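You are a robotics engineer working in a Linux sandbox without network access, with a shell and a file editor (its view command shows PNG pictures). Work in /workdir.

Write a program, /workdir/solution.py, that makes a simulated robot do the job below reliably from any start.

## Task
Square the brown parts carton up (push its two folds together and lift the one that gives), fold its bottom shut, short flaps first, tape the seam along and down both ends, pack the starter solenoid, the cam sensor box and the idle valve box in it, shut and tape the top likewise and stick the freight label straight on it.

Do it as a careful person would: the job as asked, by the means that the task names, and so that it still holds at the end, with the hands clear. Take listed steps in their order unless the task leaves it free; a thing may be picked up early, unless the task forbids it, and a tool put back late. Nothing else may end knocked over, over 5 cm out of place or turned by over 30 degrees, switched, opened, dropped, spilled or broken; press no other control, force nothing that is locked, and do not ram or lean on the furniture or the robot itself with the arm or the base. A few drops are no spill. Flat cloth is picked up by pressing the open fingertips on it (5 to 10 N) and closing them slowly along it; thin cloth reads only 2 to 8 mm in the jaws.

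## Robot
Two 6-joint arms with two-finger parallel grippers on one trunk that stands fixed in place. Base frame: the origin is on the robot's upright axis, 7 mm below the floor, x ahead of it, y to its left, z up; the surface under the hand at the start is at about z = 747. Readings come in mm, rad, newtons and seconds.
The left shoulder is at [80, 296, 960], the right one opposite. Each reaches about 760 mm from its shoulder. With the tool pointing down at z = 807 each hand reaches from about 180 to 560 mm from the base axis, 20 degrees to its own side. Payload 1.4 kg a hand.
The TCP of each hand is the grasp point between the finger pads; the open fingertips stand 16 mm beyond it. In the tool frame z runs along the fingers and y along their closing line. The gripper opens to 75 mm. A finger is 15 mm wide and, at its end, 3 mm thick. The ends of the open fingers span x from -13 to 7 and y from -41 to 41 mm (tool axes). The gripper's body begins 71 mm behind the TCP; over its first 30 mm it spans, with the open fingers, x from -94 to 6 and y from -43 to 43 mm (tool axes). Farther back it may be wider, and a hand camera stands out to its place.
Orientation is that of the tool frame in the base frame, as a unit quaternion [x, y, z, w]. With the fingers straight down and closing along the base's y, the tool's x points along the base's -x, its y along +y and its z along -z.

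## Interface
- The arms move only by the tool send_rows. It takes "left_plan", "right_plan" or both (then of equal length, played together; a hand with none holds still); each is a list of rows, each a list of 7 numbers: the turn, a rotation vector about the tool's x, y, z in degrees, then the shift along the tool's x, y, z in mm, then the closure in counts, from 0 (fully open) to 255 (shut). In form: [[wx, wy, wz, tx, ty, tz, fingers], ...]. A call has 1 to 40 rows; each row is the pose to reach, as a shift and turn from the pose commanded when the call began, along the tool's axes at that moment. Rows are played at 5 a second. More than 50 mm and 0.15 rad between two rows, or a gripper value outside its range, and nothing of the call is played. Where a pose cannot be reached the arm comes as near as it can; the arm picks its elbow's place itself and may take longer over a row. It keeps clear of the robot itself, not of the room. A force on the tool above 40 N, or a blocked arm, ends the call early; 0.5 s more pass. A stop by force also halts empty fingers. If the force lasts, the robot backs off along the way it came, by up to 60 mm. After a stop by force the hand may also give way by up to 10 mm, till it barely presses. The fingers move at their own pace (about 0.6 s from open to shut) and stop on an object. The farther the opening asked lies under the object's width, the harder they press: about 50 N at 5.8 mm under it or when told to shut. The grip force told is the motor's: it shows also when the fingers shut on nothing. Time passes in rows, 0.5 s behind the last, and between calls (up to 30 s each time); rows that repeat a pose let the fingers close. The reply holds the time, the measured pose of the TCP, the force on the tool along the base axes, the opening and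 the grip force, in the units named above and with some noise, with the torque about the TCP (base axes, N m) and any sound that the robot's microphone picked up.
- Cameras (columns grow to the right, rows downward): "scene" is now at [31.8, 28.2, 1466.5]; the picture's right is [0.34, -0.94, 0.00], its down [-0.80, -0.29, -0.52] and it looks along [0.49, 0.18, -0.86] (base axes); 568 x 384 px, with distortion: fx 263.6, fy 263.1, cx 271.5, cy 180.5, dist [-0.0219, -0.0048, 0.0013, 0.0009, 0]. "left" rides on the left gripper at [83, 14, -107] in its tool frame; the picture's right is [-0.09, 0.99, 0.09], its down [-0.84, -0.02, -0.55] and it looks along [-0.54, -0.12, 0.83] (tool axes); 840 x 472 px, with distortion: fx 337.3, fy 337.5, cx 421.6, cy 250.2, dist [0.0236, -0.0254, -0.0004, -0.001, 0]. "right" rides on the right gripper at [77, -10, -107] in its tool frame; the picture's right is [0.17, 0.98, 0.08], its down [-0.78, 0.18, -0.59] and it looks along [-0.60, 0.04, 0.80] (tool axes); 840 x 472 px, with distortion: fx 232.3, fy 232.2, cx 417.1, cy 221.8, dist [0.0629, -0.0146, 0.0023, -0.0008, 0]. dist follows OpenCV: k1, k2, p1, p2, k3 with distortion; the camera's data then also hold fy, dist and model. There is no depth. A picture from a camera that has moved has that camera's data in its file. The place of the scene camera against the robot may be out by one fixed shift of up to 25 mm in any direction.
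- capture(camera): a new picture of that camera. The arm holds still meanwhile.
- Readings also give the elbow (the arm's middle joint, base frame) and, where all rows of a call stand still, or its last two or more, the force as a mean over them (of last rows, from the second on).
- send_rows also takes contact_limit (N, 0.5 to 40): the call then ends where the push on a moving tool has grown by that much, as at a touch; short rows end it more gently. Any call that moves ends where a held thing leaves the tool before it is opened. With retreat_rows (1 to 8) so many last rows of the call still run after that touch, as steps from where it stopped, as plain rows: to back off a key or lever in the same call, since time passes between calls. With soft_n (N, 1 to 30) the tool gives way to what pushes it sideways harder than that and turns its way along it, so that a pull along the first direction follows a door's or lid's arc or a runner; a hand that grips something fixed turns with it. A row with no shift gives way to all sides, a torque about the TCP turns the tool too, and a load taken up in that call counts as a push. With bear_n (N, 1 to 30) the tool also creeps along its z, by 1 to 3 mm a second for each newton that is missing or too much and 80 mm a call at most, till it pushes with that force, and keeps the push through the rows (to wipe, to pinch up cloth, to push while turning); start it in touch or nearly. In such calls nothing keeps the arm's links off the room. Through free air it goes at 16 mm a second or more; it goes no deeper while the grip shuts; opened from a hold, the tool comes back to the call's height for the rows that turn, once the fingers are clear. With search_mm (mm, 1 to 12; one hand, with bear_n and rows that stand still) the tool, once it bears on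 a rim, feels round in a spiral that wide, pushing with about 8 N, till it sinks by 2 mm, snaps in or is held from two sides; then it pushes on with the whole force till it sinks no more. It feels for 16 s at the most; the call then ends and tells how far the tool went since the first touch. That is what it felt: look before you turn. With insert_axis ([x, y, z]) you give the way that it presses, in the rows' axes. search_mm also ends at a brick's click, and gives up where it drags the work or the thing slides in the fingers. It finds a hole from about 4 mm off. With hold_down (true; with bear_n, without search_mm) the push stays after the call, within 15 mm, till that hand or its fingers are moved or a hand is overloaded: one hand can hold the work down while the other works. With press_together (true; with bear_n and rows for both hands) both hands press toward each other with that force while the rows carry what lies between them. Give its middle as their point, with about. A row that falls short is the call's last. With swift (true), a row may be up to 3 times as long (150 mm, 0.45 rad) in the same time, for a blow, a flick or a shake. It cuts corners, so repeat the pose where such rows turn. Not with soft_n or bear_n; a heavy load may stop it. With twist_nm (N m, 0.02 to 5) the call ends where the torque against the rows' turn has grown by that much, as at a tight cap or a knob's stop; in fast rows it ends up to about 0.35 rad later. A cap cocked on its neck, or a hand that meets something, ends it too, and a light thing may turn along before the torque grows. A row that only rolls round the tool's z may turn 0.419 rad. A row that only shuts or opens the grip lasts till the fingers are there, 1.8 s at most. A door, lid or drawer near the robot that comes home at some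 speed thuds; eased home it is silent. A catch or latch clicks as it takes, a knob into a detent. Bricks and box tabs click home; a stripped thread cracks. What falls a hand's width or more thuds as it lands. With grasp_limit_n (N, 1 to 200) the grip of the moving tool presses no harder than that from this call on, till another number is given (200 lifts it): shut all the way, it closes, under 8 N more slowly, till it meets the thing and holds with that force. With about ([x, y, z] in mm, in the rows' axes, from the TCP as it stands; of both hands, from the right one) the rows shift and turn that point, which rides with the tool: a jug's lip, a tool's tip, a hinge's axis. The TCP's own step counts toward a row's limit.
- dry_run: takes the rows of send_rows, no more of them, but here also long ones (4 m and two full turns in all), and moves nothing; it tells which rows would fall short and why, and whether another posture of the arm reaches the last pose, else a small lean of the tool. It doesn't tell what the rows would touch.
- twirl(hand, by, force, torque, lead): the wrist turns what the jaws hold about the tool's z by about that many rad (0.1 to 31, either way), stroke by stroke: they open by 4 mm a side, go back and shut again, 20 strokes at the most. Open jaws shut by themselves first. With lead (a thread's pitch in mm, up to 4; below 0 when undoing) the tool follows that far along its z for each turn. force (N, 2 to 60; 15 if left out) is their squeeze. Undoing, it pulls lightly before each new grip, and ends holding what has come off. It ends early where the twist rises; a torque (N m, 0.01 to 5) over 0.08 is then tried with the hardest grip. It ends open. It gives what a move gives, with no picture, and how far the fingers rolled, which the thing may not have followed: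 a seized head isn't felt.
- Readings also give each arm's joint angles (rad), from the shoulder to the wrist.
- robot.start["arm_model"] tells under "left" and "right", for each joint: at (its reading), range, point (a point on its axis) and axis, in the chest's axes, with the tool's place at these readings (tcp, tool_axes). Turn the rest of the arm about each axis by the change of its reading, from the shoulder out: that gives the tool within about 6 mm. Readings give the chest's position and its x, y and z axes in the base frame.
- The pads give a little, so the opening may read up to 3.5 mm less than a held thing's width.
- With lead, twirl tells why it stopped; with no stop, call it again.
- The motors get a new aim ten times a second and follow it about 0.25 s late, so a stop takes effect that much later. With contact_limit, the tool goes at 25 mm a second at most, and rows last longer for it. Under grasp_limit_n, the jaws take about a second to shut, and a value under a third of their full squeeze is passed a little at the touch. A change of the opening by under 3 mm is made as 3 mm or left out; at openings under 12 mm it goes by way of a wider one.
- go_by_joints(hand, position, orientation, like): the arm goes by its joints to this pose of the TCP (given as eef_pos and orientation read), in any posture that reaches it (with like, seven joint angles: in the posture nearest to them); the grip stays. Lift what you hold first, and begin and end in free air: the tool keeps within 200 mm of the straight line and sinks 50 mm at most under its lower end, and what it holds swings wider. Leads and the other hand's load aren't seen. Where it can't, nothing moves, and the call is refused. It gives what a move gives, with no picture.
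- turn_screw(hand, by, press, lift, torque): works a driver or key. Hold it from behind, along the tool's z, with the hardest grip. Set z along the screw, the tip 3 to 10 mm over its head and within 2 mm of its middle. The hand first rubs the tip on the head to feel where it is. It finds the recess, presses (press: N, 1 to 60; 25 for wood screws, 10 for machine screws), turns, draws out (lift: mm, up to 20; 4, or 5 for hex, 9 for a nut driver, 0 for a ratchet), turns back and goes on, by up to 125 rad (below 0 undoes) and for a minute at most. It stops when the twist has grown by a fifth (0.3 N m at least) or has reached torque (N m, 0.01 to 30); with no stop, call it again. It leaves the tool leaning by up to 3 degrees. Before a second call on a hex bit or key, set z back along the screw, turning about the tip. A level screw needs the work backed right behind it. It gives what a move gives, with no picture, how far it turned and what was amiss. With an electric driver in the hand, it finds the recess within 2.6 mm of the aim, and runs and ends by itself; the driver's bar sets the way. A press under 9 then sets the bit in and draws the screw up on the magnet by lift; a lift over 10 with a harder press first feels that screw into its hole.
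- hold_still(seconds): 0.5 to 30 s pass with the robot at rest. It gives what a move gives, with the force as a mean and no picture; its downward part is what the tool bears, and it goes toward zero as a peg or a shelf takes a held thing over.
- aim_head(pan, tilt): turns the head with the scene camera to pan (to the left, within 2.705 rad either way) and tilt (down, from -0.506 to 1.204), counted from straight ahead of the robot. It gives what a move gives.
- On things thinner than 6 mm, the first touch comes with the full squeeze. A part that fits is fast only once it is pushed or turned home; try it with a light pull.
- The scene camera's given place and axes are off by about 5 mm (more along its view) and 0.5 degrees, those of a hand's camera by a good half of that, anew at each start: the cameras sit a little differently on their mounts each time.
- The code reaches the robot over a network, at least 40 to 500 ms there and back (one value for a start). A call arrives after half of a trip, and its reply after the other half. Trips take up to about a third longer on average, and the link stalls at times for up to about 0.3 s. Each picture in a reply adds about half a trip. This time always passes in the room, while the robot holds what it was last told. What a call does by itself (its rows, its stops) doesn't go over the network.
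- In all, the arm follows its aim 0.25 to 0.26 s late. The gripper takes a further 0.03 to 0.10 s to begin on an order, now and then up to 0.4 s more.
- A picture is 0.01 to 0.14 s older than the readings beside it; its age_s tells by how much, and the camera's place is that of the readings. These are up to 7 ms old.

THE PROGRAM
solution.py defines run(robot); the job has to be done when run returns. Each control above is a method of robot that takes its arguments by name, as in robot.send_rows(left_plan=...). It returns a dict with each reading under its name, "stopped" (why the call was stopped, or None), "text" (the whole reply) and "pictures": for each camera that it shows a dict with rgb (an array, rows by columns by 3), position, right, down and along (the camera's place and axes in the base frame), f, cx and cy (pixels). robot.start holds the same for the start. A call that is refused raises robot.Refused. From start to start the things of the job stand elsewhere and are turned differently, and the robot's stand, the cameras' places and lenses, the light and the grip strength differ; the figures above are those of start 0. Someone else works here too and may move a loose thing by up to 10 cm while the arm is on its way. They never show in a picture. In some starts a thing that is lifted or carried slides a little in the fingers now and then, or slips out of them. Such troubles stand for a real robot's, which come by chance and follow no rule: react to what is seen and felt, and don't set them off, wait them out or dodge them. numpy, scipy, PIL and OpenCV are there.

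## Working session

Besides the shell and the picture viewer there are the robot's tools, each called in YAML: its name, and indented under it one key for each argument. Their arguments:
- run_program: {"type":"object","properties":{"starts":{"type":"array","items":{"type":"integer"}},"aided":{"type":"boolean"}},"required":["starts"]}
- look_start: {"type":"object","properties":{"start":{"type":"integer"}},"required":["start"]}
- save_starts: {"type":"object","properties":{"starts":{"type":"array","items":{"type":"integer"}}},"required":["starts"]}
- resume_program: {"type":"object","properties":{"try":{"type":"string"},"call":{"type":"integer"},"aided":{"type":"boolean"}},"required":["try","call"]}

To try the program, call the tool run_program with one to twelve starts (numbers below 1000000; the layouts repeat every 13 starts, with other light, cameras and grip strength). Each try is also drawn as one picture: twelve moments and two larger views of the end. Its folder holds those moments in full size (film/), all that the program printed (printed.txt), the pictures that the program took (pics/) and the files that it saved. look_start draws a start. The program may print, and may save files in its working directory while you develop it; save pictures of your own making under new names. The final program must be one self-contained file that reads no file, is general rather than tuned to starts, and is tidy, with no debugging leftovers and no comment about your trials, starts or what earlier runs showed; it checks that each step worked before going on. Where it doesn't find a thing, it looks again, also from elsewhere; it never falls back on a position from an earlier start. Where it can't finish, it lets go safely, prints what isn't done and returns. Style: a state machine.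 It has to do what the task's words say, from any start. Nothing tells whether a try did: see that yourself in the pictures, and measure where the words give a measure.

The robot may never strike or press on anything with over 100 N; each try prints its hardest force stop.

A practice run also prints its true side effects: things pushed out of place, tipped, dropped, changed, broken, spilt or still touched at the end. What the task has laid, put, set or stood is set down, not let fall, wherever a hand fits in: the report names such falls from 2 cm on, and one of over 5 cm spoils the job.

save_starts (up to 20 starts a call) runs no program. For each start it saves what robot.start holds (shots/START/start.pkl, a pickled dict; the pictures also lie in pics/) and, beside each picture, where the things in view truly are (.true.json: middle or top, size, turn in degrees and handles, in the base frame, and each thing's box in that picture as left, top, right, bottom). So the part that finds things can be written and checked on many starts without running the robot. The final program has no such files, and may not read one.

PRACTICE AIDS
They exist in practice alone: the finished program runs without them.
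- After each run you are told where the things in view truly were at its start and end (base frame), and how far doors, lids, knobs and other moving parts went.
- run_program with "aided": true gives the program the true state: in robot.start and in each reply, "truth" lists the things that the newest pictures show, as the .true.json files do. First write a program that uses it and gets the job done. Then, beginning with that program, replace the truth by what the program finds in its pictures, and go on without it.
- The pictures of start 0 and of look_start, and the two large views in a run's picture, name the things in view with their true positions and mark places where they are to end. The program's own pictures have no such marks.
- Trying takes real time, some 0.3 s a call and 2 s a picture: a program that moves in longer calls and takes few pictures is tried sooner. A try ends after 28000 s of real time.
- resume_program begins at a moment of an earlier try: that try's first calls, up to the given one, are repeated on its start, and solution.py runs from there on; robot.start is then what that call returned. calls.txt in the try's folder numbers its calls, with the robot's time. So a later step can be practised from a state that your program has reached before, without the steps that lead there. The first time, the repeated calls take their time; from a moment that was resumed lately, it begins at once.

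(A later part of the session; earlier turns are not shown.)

```bash
cd /workdir; grep "square_up<\|seen\|tuck<\|!!\|steady\|END" runs/098_start68/moves.txt | cut -c1-150 | head -60
```

```text
65  seen 0 [441 -173 -103] d [0 0 0] 2 [0 0 0 0] [99] |  |[460 -100 749] y-103 t0
  69 square_up<square l[460 40 782] d[0 -1 3] r[0 0 0] F[0 0 1] o0.0 r[389 -376 782] d[2 -1 2] r[0 0 0] F[-1 0 0] o0.0
  70 square_up<square l[457 43 763] d[-2 1 -2] r[1 1 0] F[0 0 3] o0.0 r[389 -376 768] d[2 0 2] r[0 0 0] F[0 0 1] o0.0
  71 square_up<square l[455 39 763] d[-5 -2 -1] r[0 1 -1] F[1 5 4] o0.0 r[403 -317 864] d[2 -3 -4] r[-1 0 0] F[0 -6 0] o0.0
  72 square_up<square l[456 42 762] d[-4 0 -2] r[0 1 -1] F[1 2 3] o0.0 r[443 -150 907] d[4 4 5] r[1 -2 1] F[-1 -3 3] o0.0
  73 square_up<square l[466 66 788] d[1 -1 -1] r[0 0 0] F[1 -1 -1] o0.0
  75 square_up<square r[458 -80 859] d[4 7 3] r[2 -1 0] F[-1 -2 2] o0.0
  76 square_up<square r[412 -272 896] d[0 -1 -1] r[0 0 0] F[0 1 1] o0.0
78  seen 0 [471 -63 -100] d [10 29 3] 89 [0 0 0 0] [98 36 15 15 98 98] |  |[472 -64 749] y-101 t0
89  seen 0 [437 -114 94] d [-3 -4 4] 84 [0 0 0 0] [95 24] |  |[521 -118 878] y93 t90
99  seen 0 [446 -116 100] d [9 -2 6] 85 [26 0 0 0] [93 94] |  |[530 -116 878] y97 t90
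99 steady 1
99 steady 1
  102 pinch<steady r[450 -231 999] d[-1 0 3] r[0 0 0] F[0 0 1] o39.6
  103 pinch<steady r[451 -231 999] d[0 0 4] r[0 0 0] F[0 0 2] o2.5
  104 steady<<genexpr> r[451 -230 998] d[0 0 3] r[0 0 0] F[-1 0 6] o2.5
  107 tuck<fold_bottom_short l[408 -5 911] d[1 -3 0] r[-1 0 0] F[0 -2 2] o75.0
  108 tuck<fold_bottom_short l[409 -30 909] d[-1 -1 0] r[0 0 0] F[0 1 1] o55.0
  109 tuck<fold_bottom_short l[409 -22 908] d[0 -1 2] r[0 0 0] F[0 0 2] o36.3
!! 110 a move ended early, stopped in row 3 (left hand): the held thing left the tool @ check_arrival<tuck<fold_bottom_short<step
  110 tuck<fold_bottom_short l[411 -16 909] d[0 0 0] r[0 0 0] F[0 0 2] o25.1
  111 tuck<fold_bottom_short l[412 -19 911] d[1 -2 2] r[-1 0 0] F[1 -2 2] o61.8
  112 tuck<fold_bottom_short l[407 -13 1008] d[-1 0 -1] r[0 1 0] F[-3 3 -2] o74.8
119  seen 0 [443 -119 101] d [-3 -2 1] 86 [88 0 0 0] [90 90] |  |[529 -114 878] y97 t90
129  seen 0 [435 -117 105] d [-8 1 4] 86 [88 0 24 0] [93 87] |  |[519 -106 878] y103 t90
129 steady 1
  132 pinch<steady l[508 -74 1000] d[-1 1 1] r[0 0 0] F[1 0 -1] o39.8
  133 pinch<steady l[508 -73 1000] d[-1 1 1] r[0 0 0] F[-1 2 -1] o2.5
  134 steady<<genexpr> l[508 -73 999] d[0 1 -1] r[0 0 0] F[0 0 6] o2.5
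  137 tuck<fold_bottom_short r[426 -238 910] d[-5 0 -3] r[0 1 0] F[0 1 3] o74.8
  138 tuck<fold_bottom_short r[421 -217 907] d[-4 -5 -3] r[-1 1 0] F[0 -1 2] o55.0
  139 tuck<fold_bottom_short r[423 -225 906] d[-4 -5 -2] r[-1 1 0] F[0 -1 2] o36.1
!! 140 a move ended early, stopped in row 3 (right hand): the held thing left the tool @ check_arrival<tuck<fold_bottom_short<step
  140 tuck<fold_bottom_short r[426 -231 902] d[0 0 0] r[0 0 0] F[2 1 1] o25.3
  141 tuck<fold_bottom_short r[426 -229 903] d[0 2 1] r[1 0 0] F[0 0 2] o62.1
  142 tuck<fold_bottom_short r[428 -227 1010] d[0 0 -1] r[1 0 0] F[0 0 0] o75.0
149  seen 0 [437 -123 107] d [2 -5 1] 89 [88 0 88 0] [92 92] |  |[518 -106 878] y106 t90
END 149 fold_bottom_long 362 s cpu 11
```

```bash
cd /workdir && ./mk TRIES=3 UNTIL=done && wc -l solution.py src/*.py && ls | tail -30 && cat dev/wrap.py
```

```text
  2834 solution.py
    99 src/calib.py
   391 src/find.py
   346 src/fold.py
   303 src/job.py
    70 src/label.py
   145 src/lib0.py
   116 src/model.py
   154 src/pack.py
   161 src/plan.py
   222 src/rig.py
   183 src/see.py
   288 src/tape.py
    81 src/top.py
    73 src/turn.py
    53 src/vis0.py
  5519 total
b
crop
dev
last
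mk
pics
runs
shots
show2
solution.py
src
start0
import pickle, base64, io, sys, time, traceback, zlib
np.set_printoptions(precision=1,suppress=True,linewidth=170)
def log(*a,f='log.txt'):
    with open(f,'a') as o: print(*a,file=o)
    if f=='log.txt': log(*a,f='moves.txt')
def I(a): return '['+' '.join(str(int(round(x))) for x in a)+']'
class Spy:
    def __init__(s,robot,n=0):
        s.r=robot; s.n=n; s.start=robot.start; s.Refused=robot.Refused; s.truth={}; s.fresh=set(); s.eat(robot.start)
    def eat(s,r):
        s.fresh=set()
        for t in r.get('truth') or []:
            k=t['name'].replace('brown parts carton ','').replace('brown parts ',''); s.truth[k]=t; s.fresh.add(k)
    def __getattr__(s,name):
        def f(**k):
            r=getattr(s.r,name)(**k); s.n+=1; s.eat(r)

            ex=[l for l in r['text'].split('\n') if not l.startswith(('left_','right_','chest','head pan','clock','taken','stops so far','stopped in','heard: rip','heard: snap')) and 'joints allow' not in l]
            if ex: log('NOTE',s.n,ex)
            return r
        return f
def angles(sp):
    ab=lambda k:''.join(w[0] for w in k.split()[:2])
    c=sp.truth.get('carton') if 'carton' in sp.fresh else None
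    w=[(180-sp.truth[k]['now'] if k[0]=='b' else sp.truth[k]['now']) for k in sorted(sp.fresh) if k.endswith('wall')]
    return (f"W={w[-1]:.0f} " if w else '')+' '.join(f"{ab(k)}={sp.truth[k]['now']:.0f}" for k in sorted(sp.fresh,key=lambda k:k.split()[::-1]) if k.endswith('flap') and abs(sp.truth[k]['now'])>1.5)+(f" |{I(c['centre'])} y{c['yaw']:.0f} t{c['tilt']}" if c else '')
Job.bottom_brightness=-np.inf; Thing.lost=False; Arm.adrift=False; Arm.shunned=()
class Pk(pickle.Pickler):
    def persistent_id(s,o):
        if isinstance(o,Spy): return 'SPY'
        if isinstance(o,type) and issubclass(o,Exception): return 'Failed'
        if isinstance(o,type) and globals().get(o.__name__) is o: return o.__name__
        if isinstance(o,np.ndarray) and o.size>100000: return 'NONE'
class Uk(pickle.Unpickler):
    def persistent_load(s,k): return globals().get(k)
def dumps(o):
    b=io.BytesIO(); Pk(b).dump(o); return zlib.compress(b.getvalue())
def loads(b): return Uk(io.BytesIO(zlib.decompress(b))).load()
def checkpoint(job,tag='ck'): open(f'{tag}_{SPY.n:03d}.pkl','wb').write(dumps(dict(job=job,n=SPY.n,truth=SPY.truth)))
def around(owner,name):
    def deco(w):
        f=globals()[name] if owner is None else getattr(owner,name)
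        g=lambda *a,**k:w(f,*a,**k)
        if owner is None: globals()[name]=g
        else: setattr(owner,name,g)
    return deco
def caller(n=2):
    return '<'.join([f.name for f in traceback.extract_stack()[::-1] if f.name not in ('<lambda>','_','caller','play','move','swing','grip','go','look','survey','work')][:n])
def P3(P): return I([*P[:2,3],heading(P[:3,0])])
@around(Rig,'play')
def _(f,rig,paths,*a,**k):
    try: return f(rig,paths,*a,**k)
    finally: log(' ',SPY.n,caller(),*[f"{h[0]}{I(rig.tool(h)[:3,3])} d{I((rig.tool(h)-rig.aim(h))[:3,3])} r{I(np.degrees(rotvec(rig.tool(h)[:3,:3]@rig.aim(h)[:3,:3].T)))} F{I(rig.reading[h+'_ft_force'])} o{rig.opening(h):.1f}" for h in paths],*rig.heard,f='moves.txt')
@around(Rig,'look')
def _(f,rig,camera='scene'):
    v=f(rig,camera); rig.last_view=(camera,v.T); checkpoint(JOB,'v'); return v
SHARES=[]
@around(None,'fit_outline')
def _(f,*a,**k):
    r=f(*a,**k); SHARES.append(r[1]); return r
@around(Job,'look')
def _(f,job,*others):
    c=job.carton; K=c.K; del SHARES[:]; r='X'
    try: r=f(job,*others); return r
    finally:
        log(SPY.n,' seen',r,P3(c.K),'d',I([*(c.K-K)[:2,3],wrap(heading(c.K[:3,0])-heading(K[:3,0]))]),round(c.square),I(c.bottom if c.K[2,2]>-.5 else c.top),I(100*np.array(SHARES[-1-len(others):])),'|',angles(SPY)); checkpoint(job)
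@around(Job,'step')
def _(f,job):
    log('==',SPY.n,job.state,job.tries,round(job.rig.reading['clock']),'s cpu',round(time.process_time())); checkpoint(job); return f(job)
def tinfo(t):
    x=SPY.truth.get({'gun':'red tape gun','feeder':'freight label'}.get(t.name,t.name)); return f"T{I([*x['centre'],x['yaw'],x['tilt']])}" if x else ''
@around(Thing,'locate')
def _(f,t,*a):
    r=f(t,*a); log(SPY.n,' locate',t.name,r and P3(t.P),round(t.scale,2),round(float(t.plainness),2),tinfo(t)); return r
@around(Thing,'confirm')
def _(f,t,*a):
    P=t.P; del SHARES[:]
    try: return f(t,*a)
    finally: log(SPY.n,' confirm',t.name,P3(P),P3(t.P),round(t.scale,2),round(max(SHARES,default=0),2),tinfo(t))
@around(None,'grasp_seen')
def _(f,rig,t,G):
    r=f(rig,t,G); log(SPY.n,' grasp',r[:3,3]-G[:3,3],np.degrees(rotvec(r[:3,:3]@G[:3,:3].T)),SHARES[-1:] and round(SHARES[-1],2)); return r
@around(None,'roomiest')
def _(f,*a):
    r=f(*a)
    if 'standing' not in caller(3): log(SPY.n,' place',caller(1),P3(r[0]) if r[0].ndim==2 else I(r[0]),round(r[1]))
    return r
@around(Stroke,'go')
def _(f,s,*keys):
    r=f(s,*keys); log('    roller',I(keys[-1]),I(s.roller()),f='moves.txt'); return r
def _trace(name):
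    @around(None,name)
    def _(f,*a,**k):
        log(SPY.n,name,*[P3(x) if isinstance(x,np.ndarray) and x.shape==(4,4) else x for x in a[2:4] if isinstance(x,int) or isinstance(x,np.ndarray) and x.shape==(4,4)]); return f(*a,**k)
for _n in 'steady press_shut drag square_up carry bend tuck push_down move_gun tape roll_over restage put_in tow latch lay_label rub_label seek_all_over draw_out'.split(): _trace(_n)
@around(Failed,'__init__')
def _(f,e,*a): f(e,*a); log('!!',SPY.n,a[0][:110],'@',caller(4))
def run(robot):
    global SPY,JOB
    if 'CK' in globals():
        d=loads(base64.b64decode(CK)); SPY=Spy(robot,d['n']); SPY.truth={**d['truth'],**SPY.truth}; JOB=d['job']; JOB.rig.robot=SPY; JOB.troubles=(Failed,robot.Refused); JOB.tries=0
    else: SPY=Spy(robot); JOB=Job(SPY)
    try:
        if 'main' in globals(): return main(JOB)
        if 'CK' in globals() and JOB.carton is not None: JOB.look()
        if 'UNTIL' in globals():
            JOB.TRIES=globals().get('TRIES',2)
            while JOB.state not in (UNTIL,'done') and JOB.step(): pass
        else: JOB.run()
    except Exception as e: log('CRASH',' < '.join(f'{f.name}:{f.line[:70]}' for f in traceback.extract_tb(e.__traceback__)[:0:-1] if f.name not in ('_','<lambda>')),repr(e))
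    log('END',SPY.n,JOB.state,round(JOB.rig.reading['clock']),'s cpu',round(time.process_time())); checkpoint(JOB)
@around(None,'route')
def _(f,rig,hand,goal,skip,width):
    try: return f(rig,hand,goal,skip,width)
    except Failed:
        q=np.array([rig.joints(hand),goal]); names=[*rig.room,'arm']
        log('   route',*q,{n:I(g) for n in names for g in [clearance(rig,hand,q,[m for m in names if m!=n],width)] if g.min()<25}); checkpoint(JOB,'route'); raise
```

run_program:
  starts: [78,79,80,81,82,83,84,85,86,87]
  aided: true

```text
start 78: the program ran to its end; ended at 1491 s after 523 calls; force stops 0; side effects: none; picture: runs/099_start78/film.png
truly, at the start (base frame, mm): brown parts carton middle [472.0, -12.0, 748.0], turned -106.0 degrees; starter solenoid middle [343.0, 258.0, 771.0], turned -37.0 degrees; brown parts carton inside top [429.0, 1.0, 830.0], turned -106.0 degrees; cam sensor box middle [445.0, 380.0, 765.0], turned 40.0 degrees; idle valve box middle [448.0, 285.0, 770.0], turned -88.0 degrees; freight label middle [559.0, 237.0, 822.0], turned -125.0 degrees; brown parts carton back bottom flap middle [340.0, -140.0, 758.0], turned to 0.0 degrees (shut 90.0, open 0.0); brown parts carton front bottom flap middle [384.0, 13.0, 748.0], turned to 0.0 degrees (shut 90.0, open 0.0); brown parts carton right bottom flap middle [334.0, -175.0, 751.0], turned to -0.0 degrees (shut 90.0, open 0.0); brown parts carton left bottom flap middle [397.0, 46.0, 755.0], turned to 0.0 degrees (shut 90.0, open 0.0); brown parts carton back wall middle [427.0, -165.0, 758.0], turned to 178.0 degrees (shut 90.0, open 0.0); brown parts carton left wall middle [481.0, 22.0, 755.0], turned to 2.0 degrees (shut 90.0, open 0.0);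 brown parts carton back top flap middle [515.0, -191.0, 758.0], turned to 0.0 degrees (shut 90.0, open 0.0); brown parts carton front top flap middle [559.0, -37.0, 748.0], turned to 0.0 degrees (shut 90.0, open 0.0); brown parts carton left top flap middle [565.0, -2.0, 755.0], turned to 0.0 degrees (shut 90.0, open 0.0); label feeder middle [580.0, 222.0, 784.0], turned -125.0 degrees
truly, at the end (base frame, mm): brown parts carton middle [536.0, -35.0, 799.0], turned -39.0 degrees; idle valve box middle [431.0, -63.0, 777.0], turned 143.0 degrees; freight label middle [472.0, -123.0, 852.0], turned -127.0 degrees; label feeder middle [580.0, 222.0, 784.0], turned -126.0 degrees
truly, parts that move: brown parts carton back bottom flap turns from 90 (shut) to 0 (open) degrees: 0 at the start, -4.1 to 90.3 on the way, 90 at the end; brown parts carton front bottom flap turns from 90 (shut) to 0 (open) degrees: 0 at the start, -0.4 to 90.3 on the way, 90 at the end; brown parts carton right bottom flap turns from 90 (shut) to 0 (open) degrees: -0 at the start, -0 to 152 on the way, 89.7 at the end; brown parts carton left bottom flap turns from 90 (shut) to 0 (open) degrees: 0 at the start, -5.5 to 156.3 on the way, 89.7 at the end; brown parts carton back wall turns from 90 (shut) to 0 (open) degrees: 178 at the start, 45 to 178 on the way, 90.9 at the end; brown parts carton left wall turns from 90 (shut) to 0 (open) degrees: 2 at the start, 2 to 135 on the way, 89.1 at the end; brown parts carton back top flap turns from 90 (shut) to 0 (open) degrees: 0 at the start, -1.2 to 90.3 on the way, 90.2 at the end; brown parts carton front top flap turns from 90 (shut) to 0 (open) degrees: 0 at the start, -0.4 to 90.3 on the way, 90.1 at the end

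start 79: the program ran to its end; ended at 653 s after 286 calls; force stops 0; side effects: none; picture: runs/099_start79/film.png
truly, at the start (base frame, mm): starter solenoid middle [403.0, 139.0, 761.0], turned -6.0 degrees; brown parts carton inside top [469.0, -158.0, 821.0], turned -121.0 degrees; cam sensor box middle [401.0, 310.0, 757.0], turned 66.0 degrees; idle valve box middle [541.0, 74.0, 762.0], turned 10.0 degrees; freight label middle [493.0, 260.0, 812.0], turned -98.0 degrees; label feeder middle [518.0, 257.0, 775.0], turned -98.0 degrees; brown parts carton front bottom flap middle [429.0, -134.0, 739.0], turned to 0.0 degrees (shut 90.0, open 0.0); brown parts carton back bottom flap middle [347.0, -272.0, 748.0], turned to 0.0 degrees (shut 90.0, open 0.0); brown parts carton left bottom flap middle [450.0, -106.0, 746.0], turned to 0.0 degrees (shut 90.0, open 0.0); brown parts carton right bottom flap middle [333.0, -304.0, 742.0], turned to -0.0 degrees (shut 90.0, open 0.0); brown parts carton left wall middle [525.0, -151.0, 746.0], turned to 2.0 degrees (shut 90.0, open 0.0); brown parts carton back wall middle [426.0, -318.0, 748.0], turned to 178.0 degrees (shut 90.0, open 0.0); brown parts carton left top flap middle [601.0, -195.0, 746.0], turned to 0.0 degrees (shut 90.0, open 0.0); brown parts carton front top flap middle [586.0, -228.0, 739.0], turned to 0.0 degrees (shut 90.0, open 0.0); brown parts carton back top flap middle [504.0, -365.0, 748.0], turned to 0.0 degrees (shut 90.0, open 0.0)
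truly, at the end (base frame, mm): brown parts carton middle [527.0, -51.0, 869.0], turned 144.0 degrees; starter solenoid middle [403.0, 139.0, 761.0], turned -6.0 degrees; brown parts carton inside top [479.0, -117.0, 913.0], turned 144.0 degrees; cam sensor box middle [401.0, 310.0, 757.0], turned 66.0 degrees; idle valve box middle [542.0, 75.0, 762.0], turned 7.0 degrees; freight label middle [493.0, 260.0, 812.0], turned -98.0 degrees; red tape gun middle [576.0, -580.0, 767.0], turned 129.0 degrees; label feeder middle [518.0, 257.0, 775.0], turned -98.0 degrees; brown parts carton left wall middle [571.0, -184.0, 869.0], turned to 87.6 degrees (shut 90.0, open 0.0); brown parts carton back wall middle [426.0, -180.0, 869.0], turned to 92.4 degrees (shut 90.0, open 0.0); brown parts carton left bottom flap middle [539.0, -159.0, 915.0], turned to 90.0 degrees (shut 90.0, open 0.0); brown parts carton back bottom flap middle [450.0, -147.0, 919.0], turned to 90.2 degrees (shut 90.0, open 0.0); brown parts carton left top flap middle [571.0, -184.0, 781.0], turned to 0.0 degrees (shut 90.0, open 0.0); brown parts carton back top flap middle [427.0, -179.0, 777.0], turned to 1.6 degrees (shut 90.0, open 0.0); leaflet middle [798.0, -247.0, 870.0], turned -93.0 degrees
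truly, parts that move: brown parts carton front bottom flap turns from 90 (shut) to 0 (open) degrees: 0 at the start, 0 to 90.3 on the way, 90.3 at the end; brown parts carton back bottom flap turns from 90 (shut) to 0 (open) degrees: 0 at the start, -2.1 to 90.3 on the way, 90.2 at the end; brown parts carton left bottom flap turns from 90 (shut) to 0 (open) degrees: 0 at the start, -5.7 to 155.8 on the way, 90 at the end; brown parts carton right bottom flap turns from 90 (shut) to 0 (open) degrees: -0 at the start, -0 to 155.7 on the way, 90 at the end; brown parts carton left wall turns from 90 (shut) to 0 (open) degrees: 2 at the start, 2 to 135 on the way, 87.6 at the end; brown parts carton back wall turns from 90 (shut) to 0 (open) degrees: 178 at the start, 45 to 178 on the way, 92.4 at the end; brown parts carton left top flap turns from 90 (shut) to 0 (open) degrees: 0 at the start, 0 to 0 on the way, 0 at the end; brown parts carton front top flap turns from 90 (shut) to 0 (open) degrees: 0 at the start, 0 to 2.5 on the way, 0.1 at the end
Trouble in taping the bottom: the tape was not heard to part at the near end.
Trouble in taping the bottom: the tape was not heard to part at the near end.
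Trouble in taping the bottom: a move ended early, stopped in row 16 (right hand): the held thing left the tool.

start 80: the program ran to its end; ended at 1406 s after 482 calls; force stops 0; side effects: none; picture: runs/099_start80/film.png
truly, at the start (base frame, mm): brown parts carton middle [365.0, -111.0, 748.0], turned -109.0 degrees; starter solenoid middle [512.0, 120.0, 770.0], turned -110.0 degrees; brown parts carton inside top [323.0, -96.0, 830.0], turned -109.0 degrees; cam sensor box middle [597.0, 25.0, 766.0], turned 97.0 degrees; idle valve box middle [606.0, 248.0, 771.0], turned -39.0 degrees; freight label middle [737.0, -60.0, 822.0], turned -138.0 degrees; brown parts carton front bottom flap middle [278.0, -81.0, 748.0], turned to 0.0 degrees (shut 90.0, open 0.0); brown parts carton left bottom flap middle [293.0, -49.0, 755.0], turned to 0.0 degrees (shut 90.0, open 0.0); brown parts carton left wall middle [376.0, -77.0, 755.0], turned to 2.0 degrees (shut 90.0, open 0.0); brown parts carton back wall middle [313.0, -262.0, 758.0], turned to 178.0 degrees (shut 90.0, open 0.0); brown parts carton back bottom flap middle [227.0, -233.0, 758.0], turned to 0.0 degrees (shut 90.0, open 0.0); brown parts carton front top flap middle [451.0, -140.0, 748.0], turned to 0.0 degrees (shut 90.0, open 0.0); brown parts carton left top flap middle [459.0, -106.0, 755.0], turned to 0.0 degrees (shut 90.0, open 0.0); brown parts carton right bottom flap middle [219.0, -267.0, 751.0], turned to -0.0 degrees (shut 90.0, open 0.0); brown parts carton back top flap middle [400.0, -292.0, 758.0], turned to 0.0 degrees (shut 90.0, open 0.0); red tape gun middle [241.0, -475.0, 776.0], turned 2.0 degrees
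truly, at the end (base frame, mm): brown parts carton inside top [503.0, -15.0, 754.0], turned -30.0 degrees; idle valve box middle [453.0, 31.0, 779.0], turned 151.0 degrees; freight label middle [488.0, -42.0, 852.0], turned -120.0 degrees; red tape gun middle [241.0, -476.0, 776.0], turned 1.0 degrees; brown parts carton left wall middle [404.0, 42.0, 799.0], turned to 87.6 degrees (shut 90.0, open 0.0); brown parts carton left top flap middle [440.0, 23.0, 846.0], turned to 89.9 degrees (shut 90.0, open 0.0)
truly, parts that move: brown parts carton front bottom flap turns from 90 (shut) to 0 (open) degrees: 0 at the start, 0 to 90.3 on the way, 90 at the end; brown parts carton left bottom flap turns from 90 (shut) to 0 (open) degrees: 0 at the start, -5.5 to 156.6 on the way, 89.7 at the end; brown parts carton left wall turns from 90 (shut) to 0 (open) degrees: 2 at the start, 2 to 135 on the way, 87.6 at the end; brown parts carton back wall turns from 90 (shut) to 0 (open) degrees: 178 at the start, 45 to 178 on the way, 92.4 at the end; brown parts carton back bottom flap turns from 90 (shut) to 0 (open) degrees: 0 at the start, -2.6 to 90.3 on the way, 90 at the end; brown parts carton front top flap turns from 90 (shut) to 0 (open) degrees: 0 at the start, -0.1 to 90.3 on the way, 90.2 at the end; brown parts carton left top flap turns from 90 (shut) to 0 (open) degrees: 0 at the start, -3.9 to 114.1 on the way, 89.9 at the end; brown parts carton right bottom flap turns from 90 (shut) to 0 (open) degrees: -0 at the start, -0 to 156.5 on the way, 89.7 at the end
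Trouble in packing the parts: a move ended early, stopped in row 10 (left hand): the held thing left the tool.

start 81: the program ran to its end; ended at 1301 s after 468 calls; force stops 0; side effects: none; picture: runs/099_start81/film.png
truly, at the start (base frame, mm): brown parts carton middle [473.0, -12.0, 749.0], turned -85.0 degrees; starter solenoid middle [269.0, 169.0, 771.0], turned -92.0 degrees; brown parts carton inside top [429.0, -16.0, 830.0], turned -85.0 degrees; cam sensor box middle [403.0, 209.0, 767.0], turned -46.0 degrees; idle valve box middle [433.0, 325.0, 772.0], turned -55.0 degrees; freight label middle [591.0, 174.0, 822.0], turned -100.0 degrees; brown parts carton front bottom flap middle [382.0, -20.0, 749.0], turned to 0.0 degrees (shut 90.0, open 0.0); brown parts carton left bottom flap middle [383.0, 15.0, 755.0], turned to 0.0 degrees (shut 90.0, open 0.0); brown parts carton back bottom flap middle [397.0, -179.0, 758.0], turned to 0.0 degrees (shut 90.0, open 0.0); brown parts carton left wall middle [470.0, 23.0, 755.0], turned to 2.0 degrees (shut 90.0, open 0.0); brown parts carton back wall middle [488.0, -171.0, 758.0], turned to 178.0 degrees (shut 90.0, open 0.0); label feeder middle [617.0, 170.0, 784.0], turned -100.0 degrees; brown parts carton left top flap middle [557.0, 31.0, 755.0], turned to 0.0 degrees (shut 90.0, open 0.0); brown parts carton front top flap middle [564.0, -3.0, 749.0], turned to 0.0 degrees (shut 90.0, open 0.0); brown parts carton back top flap middle [579.0, -163.0, 758.0], turned to 0.0 degrees (shut 90.0, open 0.0)
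truly, at the end (base frame, mm): brown parts carton middle [524.0, -34.0, 799.0], turned -32.0 degrees; idle valve box middle [427.0, -73.0, 779.0], turned -29.0 degrees; freight label middle [469.0, -131.0, 852.0], turned -122.0 degrees; red tape gun middle [466.0, -457.0, 776.0], turned 57.0 degrees; label feeder middle [617.0, 170.0, 784.0], turned -100.0 degrees
truly, parts that move: brown parts carton front bottom flap turns from 90 (shut) to 0 (open) degrees: 0 at the start, 0 to 90.3 on the way, 90 at the end; brown parts carton left bottom flap turns from 90 (shut) to 0 (open) degrees: 0 at the start, -5.6 to 156.2 on the way, 89.7 at the end; brown parts carton back bottom flap turns from 90 (shut) to 0 (open) degrees: 0 at the start, -2.3 to 90.3 on the way, 90 at the end; brown parts carton left wall turns from 90 (shut) to 0 (open) degrees: 2 at the start, 2 to 135 on the way, 89.2 at the end; brown parts carton back wall turns from 90 (shut) to 0 (open) degrees: 178 at the start, 45 to 178 on the way, 90.8 at the end; brown parts carton left top flap turns from 90 (shut) to 0 (open) degrees: 0 at the start, -3.6 to 112.1 on the way, 89.9 at the end; brown parts carton front top flap turns from 90 (shut) to 0 (open) degrees: 0 at the start, 0 to 90.3 on the way, 90.2 at the end; brown parts carton back top flap turns from 90 (shut) to 0 (open) degrees: 0 at the start, -1.7 to 90.3 on the way, 90.2 at the end
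Trouble in packing the parts: the starter solenoid is no longer where it was.

start 82: the program ran to its end; ended at 1282 s after 467 calls; force stops 0; side effects: none; picture: runs/099_start82/film.png
truly, at the start (base frame, mm): brown parts carton middle [457.0, -135.0, 747.0], turned -73.0 degrees; starter solenoid middle [523.0, 266.0, 768.0], turned 67.0 degrees; brown parts carton inside top [414.0, -147.0, 828.0], turned -73.0 degrees; cam sensor box middle [398.0, 67.0, 767.0], turned -36.0 degrees; idle valve box middle [515.0, 100.0, 772.0], turned -178.0 degrees; freight label middle [692.0, 113.0, 820.0], turned -83.0 degrees; brown parts carton left bottom flap middle [363.0, -126.0, 753.0], turned to 0.0 degrees (shut 90.0, open 0.0); brown parts carton front bottom flap middle [369.0, -161.0, 747.0], turned to 0.0 degrees (shut 90.0, open 0.0); brown parts carton left wall middle [447.0, -101.0, 753.0], turned to 2.0 degrees (shut 90.0, open 0.0); brown parts carton back bottom flap middle [415.0, -314.0, 756.0], turned to 0.0 degrees (shut 90.0, open 0.0); brown parts carton left top flap middle [530.0, -76.0, 753.0], turned to 0.0 degrees (shut 90.0, open 0.0); brown parts carton front top flap middle [544.0, -109.0, 747.0], turned to 0.0 degrees (shut 90.0, open 0.0); brown parts carton back wall middle [502.0, -288.0, 756.0], turned to 178.0 degrees (shut 90.0, open 0.0); brown parts carton back top flap middle [590.0, -262.0, 756.0], turned to 0.0 degrees (shut 90.0, open 0.0)
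truly, at the end (base frame, mm): brown parts carton middle [590.0, 7.0, 797.0], turned -31.0 degrees; brown parts carton inside top [549.0, -63.0, 753.0], turned -31.0 degrees; idle valve box middle [494.0, -29.0, 779.0], turned 149.0 degrees; freight label middle [569.0, -37.0, 850.0], turned -120.0 degrees
truly, parts that move: brown parts carton left bottom flap turns from 90 (shut) to 0 (open) degrees: 0 at the start, -5.7 to 156.2 on the way, 89.7 at the end; brown parts carton front bottom flap turns from 90 (shut) to 0 (open) degrees: 0 at the start, 0 to 90.3 on the way, 90 at the end; brown parts carton left wall turns from 90 (shut) to 0 (open) degrees: 2 at the start, 2 to 135 on the way, 89.2 at the end; brown parts carton back bottom flap turns from 90 (shut) to 0 (open) degrees: 0 at the start, -2.6 to 90.3 on the way, 90 at the end; brown parts carton left top flap turns from 90 (shut) to 0 (open) degrees: 0 at the start, -0.4 to 112.5 on the way, 89.9 at the end; brown parts carton front top flap turns from 90 (shut) to 0 (open) degrees: 0 at the start, -0.4 to 90.3 on the way, 90.2 at the end; brown parts carton back wall turns from 90 (shut) to 0 (open) degrees: 178 at the start, 45 to 178 on the way, 90.8 at the end; brown parts carton back top flap turns from 90 (shut) to 0 (open) degrees: 0 at the start, -2.1 to 90.3 on the way, 90.2 at the end

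start 83: the program ran to its end; ended at 628 s after 272 calls; force stops 1, the hardest at 40 N; side effects: none; picture: runs/099_start83/film.png
truly, at the start (base frame, mm): brown parts carton middle [499.0, -122.0, 735.0], turned -95.0 degrees; starter solenoid middle [384.0, 223.0, 757.0], turned 78.0 degrees; brown parts carton inside top [454.0, -119.0, 816.0], turned -95.0 degrees; cam sensor box middle [529.0, 245.0, 752.0], turned 124.0 degrees; idle valve box middle [516.0, 104.0, 756.0], turned 44.0 degrees; freight label middle [635.0, 148.0, 808.0], turned -95.0 degrees; brown parts carton left bottom flap middle [414.0, -80.0, 741.0], turned to 0.0 degrees (shut 90.0, open 0.0); brown parts carton front bottom flap middle [407.0, -115.0, 735.0], turned to 0.0 degrees (shut 90.0, open 0.0); brown parts carton back bottom flap middle [395.0, -274.0, 744.0], turned to 0.0 degrees (shut 90.0, open 0.0); brown parts carton left wall middle [501.0, -87.0, 741.0], turned to 2.0 degrees (shut 90.0, open 0.0); brown parts carton right bottom flap middle [396.0, -310.0, 737.0], turned to -0.0 degrees (shut 90.0, open 0.0); brown parts carton back wall middle [486.0, -281.0, 744.0], turned to 178.0 degrees (shut 90.0, open 0.0); brown parts carton left top flap middle [588.0, -94.0, 741.0], turned to 0.0 degrees (shut 90.0, open 0.0); brown parts carton front top flap middle [590.0, -129.0, 735.0], turned to 0.0 degrees (shut 90.0, open 0.0)
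truly, at the end (base frame, mm): brown parts carton middle [545.0, -39.0, 864.0], turned 146.0 degrees; starter solenoid middle [384.0, 223.0, 757.0], turned 78.0 degrees; brown parts carton inside top [499.0, -107.0, 909.0], turned 146.0 degrees; cam sensor box middle [529.0, 245.0, 752.0], turned 124.0 degrees; idle valve box middle [516.0, 106.0, 756.0], turned 43.0 degrees; freight label middle [635.0, 148.0, 808.0], turned -95.0 degrees; red tape gun middle [624.0, -615.0, 762.0], turned 103.0 degrees; brown parts carton left wall middle [593.0, -170.0, 864.0], turned to 87.6 degrees (shut 90.0, open 0.0); brown parts carton back wall middle [448.0, -171.0, 864.0], turned to 92.4 degrees (shut 90.0, open 0.0); brown parts carton left bottom flap middle [561.0, -146.0, 911.0], turned to 90.0 degrees (shut 90.0, open 0.0); brown parts carton left top flap middle [593.0, -170.0, 777.0], turned to 0.1 degrees (shut 90.0, open 0.0); brown parts carton back top flap middle [449.0, -170.0, 773.0], turned to 1.0 degrees (shut 90.0, open 0.0)
truly, parts that move: brown parts carton left bottom flap turns from 90 (shut) to 0 (open) degrees: 0 at the start, -5.6 to 154 on the way, 90 at the end; brown parts carton front bottom flap turns from 90 (shut) to 0 (open) degrees: 0 at the start, 0 to 90.3 on the way, 90.3 at the end; brown parts carton back bottom flap turns from 90 (shut) to 0 (open) degrees: 0 at the start, -2.2 to 90.3 on the way, 90.3 at the end; brown parts carton left wall turns from 90 (shut) to 0 (open) degrees: 2 at the start, 2 to 135 on the way, 87.6 at the end; brown parts carton right bottom flap turns from 90 (shut) to 0 (open) degrees: -0 at the start, -0 to 153.2 on the way, 90 at the end; brown parts carton back wall turns from 90 (shut) to 0 (open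) degrees: 178 at the start, 45 to 178 on the way, 92.4 at the end; brown parts carton left top flap turns from 90 (shut) to 0 (open) degrees: 0 at the start, 0 to 0.1 on the way, 0.1 at the end; brown parts carton front top flap turns from 90 (shut) to 0 (open) degrees: 0 at the start, 0 to 3.1 on the way, 0.8 at the end
Trouble in squaring the carton up: the carton's folds have not given.
Trouble in taping the bottom: a move ended early, stopped in row 6 (right hand): the held thing left the tool.
Trouble in taping the bottom: a move ended early, stopped in row 18 (right hand): the force on the tool passed its limit at 40 N (the readings are from after the stop).
Trouble in taping the bottom: a move ended early, stopped in row 31 (right hand): the held thing left the tool.

start 84: the program ran to its end; ended at 1133 s after 449 calls; force stops 0; side effects: none; picture: runs/099_start84/film.png
truly, at the start (base frame, mm): brown parts carton middle [500.0, -105.0, 746.0], turned -112.0 degrees; starter solenoid middle [554.0, 126.0, 767.0], turned 176.0 degrees; brown parts carton inside top [459.0, -88.0, 828.0], turned -112.0 degrees; cam sensor box middle [575.0, 363.0, 765.0], turned -165.0 degrees; idle valve box middle [439.0, 149.0, 770.0], turned -160.0 degrees; freight label middle [680.0, 131.0, 819.0], turned -93.0 degrees; brown parts carton back bottom flap middle [356.0, -220.0, 755.0], turned to 0.0 degrees (shut 90.0, open 0.0); brown parts carton front bottom flap middle [415.0, -71.0, 746.0], turned to 0.0 degrees (shut 90.0, open 0.0); brown parts carton left bottom flap middle [432.0, -40.0, 753.0], turned to 0.0 degrees (shut 90.0, open 0.0); brown parts carton right bottom flap middle [347.0, -254.0, 749.0], turned to -0.0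 degrees (shut 90.0, open 0.0); brown parts carton back wall middle [441.0, -253.0, 755.0], turned to 178.0 degrees (shut 90.0, open 0.0); brown parts carton left wall middle [513.0, -72.0, 753.0], turned to 2.0 degrees (shut 90.0, open 0.0); brown parts carton back top flap middle [526.0, -287.0, 755.0], turned to 0.0 degrees (shut 90.0, open 0.0); brown parts carton front top flap middle [585.0, -139.0, 746.0], turned to 0.0 degrees (shut 90.0, open 0.0); brown parts carton left top flap middle [594.0, -104.0, 753.0], turned to 0.0 degrees (shut 90.0, open 0.0)
truly, at the end (base frame, mm): brown parts carton middle [593.0, 108.0, 796.0], turned -32.0 degrees; brown parts carton inside top [549.0, 39.0, 752.0], turned -32.0 degrees; idle valve box middle [489.0, 76.0, 777.0], turned 152.0 degrees; freight label middle [566.0, 60.0, 849.0], turned -122.0 degrees; brown parts carton left wall middle [451.0, 101.0, 796.0], turned to 89.2 degrees (shut 90.0, open 0.0); brown parts carton left top flap middle [486.0, 79.0, 843.0], turned to 89.9 degrees (shut 90.0, open 0.0)
truly, parts that move: brown parts carton back bottom flap turns from 90 (shut) to 0 (open) degrees: 0 at the start, -2.6 to 90.3 on the way, 90 at the end; brown parts carton front bottom flap turns from 90 (shut) to 0 (open) degrees: 0 at the start, -0.3 to 90.3 on the way, 90 at the end; brown parts carton left bottom flap turns from 90 (shut) to 0 (open) degrees: 0 at the start, -5.7 to 153.3 on the way, 89.7 at the end; brown parts carton right bottom flap turns from 90 (shut) to 0 (open) degrees: -0 at the start, -0 to 154.6 on the way, 89.7 at the end; brown parts carton back wall turns from 90 (shut) to 0 (open) degrees: 178 at the start, 45 to 178 on the way, 90.8 at the end; brown parts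 carton left wall turns from 90 (shut) to 0 (open) degrees: 2 at the start, 2 to 135 on the way, 89.2 at the end; brown parts carton back top flap turns from 90 (shut) to 0 (open) degrees: 0 at the start, -2.5 to 90.3 on the way, 90.2 at the end; brown parts carton front top flap turns from 90 (shut) to 0 (open) degrees: 0 at the start, -0.2 to 90.3 on the way, 90.2 at the end

start 85: the program ran to its end; ended at 1330 s after 471 calls; force stops 0; side effects: none; picture: runs/099_start85/film.png
truly, at the start (base frame, mm): brown parts carton middle [504.0, -144.0, 750.0], turned -112.0 degrees; starter solenoid middle [422.0, 299.0, 772.0], turned 122.0 degrees; brown parts carton inside top [463.0, -127.0, 831.0], turned -112.0 degrees; cam sensor box middle [339.0, 111.0, 769.0], turned 102.0 degrees; idle valve box middle [445.0, 78.0, 774.0], turned -4.0 degrees; freight label middle [569.0, 213.0, 823.0], turned -103.0 degrees; brown parts carton front bottom flap middle [420.0, -110.0, 750.0], turned to 0.0 degrees (shut 90.0, open 0.0); brown parts carton back bottom flap middle [360.0, -258.0, 759.0], turned to 0.0 degrees (shut 90.0, open 0.0); brown parts carton left bottom flap middle [436.0, -79.0, 756.0], turned to 0.0 degrees (shut 90.0, open 0.0); brown parts carton right bottom flap middle [351.0, -292.0, 753.0], turned to -0.0 degrees (shut 90.0, open 0.0); brown parts carton back wall middle [445.0, -292.0, 759.0], turned to 178.0 degrees (shut 90.0, open 0.0); brown parts carton left wall middle [517.0, -111.0, 756.0], turned to 2.0 degrees (shut 90.0, open 0.0); brown parts carton front top flap middle [589.0, -178.0, 750.0], turned to 0.0 degrees (shut 90.0, open 0.0); brown parts carton back top flap middle [530.0, -326.0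, 759.0], turned to 0.0 degrees (shut 90.0, open 0.0); brown parts carton left top flap middle [599.0, -144.0, 756.0], turned to 0.0 degrees (shut 90.0, open 0.0); red tape gun middle [454.0, -516.0, 777.0], turned 42.0 degrees
truly, at the end (base frame, mm): brown parts carton middle [554.0, -49.0, 800.0], turned -36.0 degrees; brown parts carton inside top [505.0, -115.0, 756.0], turned -36.0 degrees; idle valve box middle [454.0, -70.0, 781.0], turned -33.0 degrees; freight label middle [492.0, -141.0, 853.0], turned -125.0 degrees; red tape gun middle [454.0, -516.0, 777.0], turned 42.0 degrees; label feeder middle [594.0, 207.0, 785.0], turned -103.0 degrees
truly, parts that move: brown parts carton front bottom flap turns from 90 (shut) to 0 (open) degrees: 0 at the start, -0.1 to 90.3 on the way, 90 at the end; brown parts carton back bottom flap turns from 90 (shut) to 0 (open) degrees: 0 at the start, -2.6 to 90.3 on the way, 90 at the end; brown parts carton left bottom flap turns from 90 (shut) to 0 (open) degrees: 0 at the start, -5.6 to 155.6 on the way, 89.7 at the end; brown parts carton right bottom flap turns from 90 (shut) to 0 (open) degrees: -0 at the start, -0 to 156.1 on the way, 89.7 at the end; brown parts carton back wall turns from 90 (shut) to 0 (open) degrees: 178 at the start, 45 to 178 on the way, 90.8 at the end; brown parts carton left wall turns from 90 (shut) to 0 (open) degrees: 2 at the start, 2 to 135 on the way, 89.2 at the end; brown parts carton front top flap turns from 90 (shut) to 0 (open) degrees: 0 at the start, 0 to 90.3 on the way, 90.2 at the end; brown parts carton back top flap turns from 90 (shut) to 0 (open) degrees: 0 at the start, -2.2 to 90.3 on the way, 90.2 at the end

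start 86: the program ran to its end; ended at 1200 s after 482 calls; force stops 0; side effects: none; picture: runs/099_start86/film.png
truly, at the start (base frame, mm): brown parts carton middle [378.0, -123.0, 734.0], turned -96.0 degrees; starter solenoid middle [320.0, 281.0, 756.0], turned 68.0 degrees; brown parts carton inside top [334.0, -118.0, 816.0], turned -96.0 degrees; cam sensor box middle [309.0, 148.0, 752.0], turned 46.0 degrees; idle valve box middle [412.0, 137.0, 757.0], turned 110.0 degrees; freight label middle [549.0, 137.0, 808.0], turned -69.0 degrees; brown parts carton left bottom flap middle [295.0, -79.0, 741.0], turned to 0.0 degrees (shut 90.0, open 0.0); label feeder middle [574.0, 146.0, 770.0], turned -69.0 degrees; brown parts carton front bottom flap middle [287.0, -113.0, 734.0], turned to 0.0 degrees (shut 90.0, open 0.0); brown parts carton left wall middle [382.0, -88.0, 741.0], turned to 2.0 degrees (shut 90.0, open 0.0); brown parts carton back bottom flap middle [271.0, -272.0, 744.0], turned to 0.0 degrees (shut 90.0, open 0.0); brown parts carton left top flap middle [469.0, -97.0, 741.0], turned to 0.0 degrees (shut 90.0, open 0.0); brown parts carton front top flap middle [469.0, -132.0, 734.0], turned to 0.0 degrees (shut 90.0, open 0.0); brown parts carton back wall middle [362.0, -282.0, 744.0], turned to 178.0 degrees (shut 90.0, open 0.0); brown parts carton back top flap middle [453.0, -291.0, 744.0], turned to 0.0 degrees (shut 90.0, open 0.0)
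truly, at the end (base frame, mm): brown parts carton middle [521.0, -46.0, 785.0], turned -39.0 degrees; idle valve box middle [408.0, -67.0, 764.0], turned 142.0 degrees; freight label middle [492.0, -88.0, 837.0], turned -129.0 degrees; red tape gun middle [467.0, -463.0, 761.0], turned -20.0 degrees; label feeder middle [574.0, 146.0, 770.0], turned -69.0 degrees
truly, parts that move: brown parts carton left bottom flap turns from 90 (shut) to 0 (open) degrees: 0 at the start, -5.5 to 154.4 on the way, 89.7 at the end; brown parts carton front bottom flap turns from 90 (shut) to 0 (open) degrees: 0 at the start, -0.2 to 90.3 on the way, 90 at the end; brown parts carton left wall turns from 90 (shut) to 0 (open) degrees: 2 at the start, 2 to 135 on the way, 89 at the end; brown parts carton back bottom flap turns from 90 (shut) to 0 (open) degrees: 0 at the start, -3 to 90.3 on the way, 90 at the end; brown parts carton left top flap turns from 90 (shut) to 0 (open) degrees: 0 at the start, -0.7 to 114 on the way, 89.9 at the end; brown parts carton front top flap turns from 90 (shut) to 0 (open) degrees: 0 at the start, -0.9 to 90.3 on the way, 90.2 at the end; brown parts carton back wall turns from 90 (shut) to 0 (open) degrees: 178 at the start, 45 to 178 on the way, 91 at the end; brown parts carton back top flap turns from 90 (shut) to 0 (open) degrees: 0 at the start, -2.5 to 90.3 on the way, 90.2 at the end

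start 87: the program ran to its end; ended at 1239 s after 457 calls; force stops 0; side effects: none; picture: runs/099_start87/film.png
truly, at the start (base frame, mm): brown parts carton middle [380.0, -138.0, 751.0], turned -95.0 degrees; starter solenoid middle [358.0, 230.0, 772.0], turned -124.0 degrees; brown parts carton inside top [336.0, -134.0, 832.0], turned -95.0 degrees; cam sensor box middle [284.0, 118.0, 770.0], turned 133.0 degrees; idle valve box middle [368.0, 32.0, 776.0], turned 108.0 degrees; freight label middle [517.0, 132.0, 824.0], turned -95.0 degrees; brown parts carton left bottom flap middle [296.0, -96.0, 757.0], turned to 0.0 degrees (shut 90.0, open 0.0); brown parts carton front bottom flap middle [289.0, -130.0, 751.0], turned to 0.0 degrees (shut 90.0, open 0.0); brown parts carton left wall middle [383.0, -103.0, 757.0], turned to 2.0 degrees (shut 90.0, open 0.0); brown parts carton back bottom flap middle [276.0, -290.0, 760.0], turned to 0.0 degrees (shut 90.0, open 0.0); brown parts carton left top flap middle [470.0, -110.0, 757.0], turned to 0.0 degrees (shut 90.0, open 0.0); brown parts carton back wall middle [367.0, -297.0, 760.0], turned to 178.0 degrees (shut 90.0, open 0.0); brown parts carton front top flap middle [471.0, -145.0, 751.0], turned to 0.0 degrees (shut 90.0, open 0.0); brown parts carton back top flap middle [458.0, -304.0, 760.0], turned to 0.0 degrees (shut 90.0, open 0.0); label feeder middle [543.0, 130.0, 786.0], turned -95.0 degrees
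truly, at the end (base frame, mm): brown parts carton inside top [473.0, -126.0, 757.0], turned -37.0 degrees; idle valve box middle [427.0, -89.0, 783.0], turned -36.0 degrees; freight label middle [460.0, -151.0, 854.0], turned -127.0 degrees; red tape gun middle [370.0, -542.0, 778.0], turned 1.0 degrees; label feeder middle [543.0, 130.0, 786.0], turned -95.0 degrees
truly, parts that move: brown parts carton left bottom flap turns from 90 (shut) to 0 (open) degrees: 0 at the start, -5.6 to 154.2 on the way, 89.7 at the end; brown parts carton front bottom flap turns from 90 (shut) to 0 (open) degrees: 0 at the start, 0 to 90.3 on the way, 90 at the end; brown parts carton left wall turns from 90 (shut) to 0 (open) degrees: 2 at the start, 2 to 135 on the way, 89 at the end; brown parts carton back bottom flap turns from 90 (shut) to 0 (open) degrees: 0 at the start, -2.6 to 90.3 on the way, 90 at the end; brown parts carton left top flap turns from 90 (shut) to 0 (open) degrees: 0 at the start, -0.5 to 114 on the way, 89.9 at the end; brown parts carton back wall turns from 90 (shut) to 0 (open) degrees: 178 at the start, 45 to 178 on the way, 91 at the end; brown parts carton front top flap turns from 90 (shut) to 0 (open) degrees: 0 at the start, -1.4 to 90.3 on the way, 90.2 at the end; brown parts carton back top flap turns from 90 (shut) to 0 (open) degrees: 0 at the start, -1.8 to 90.3 on the way, 90.2 at the end
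```

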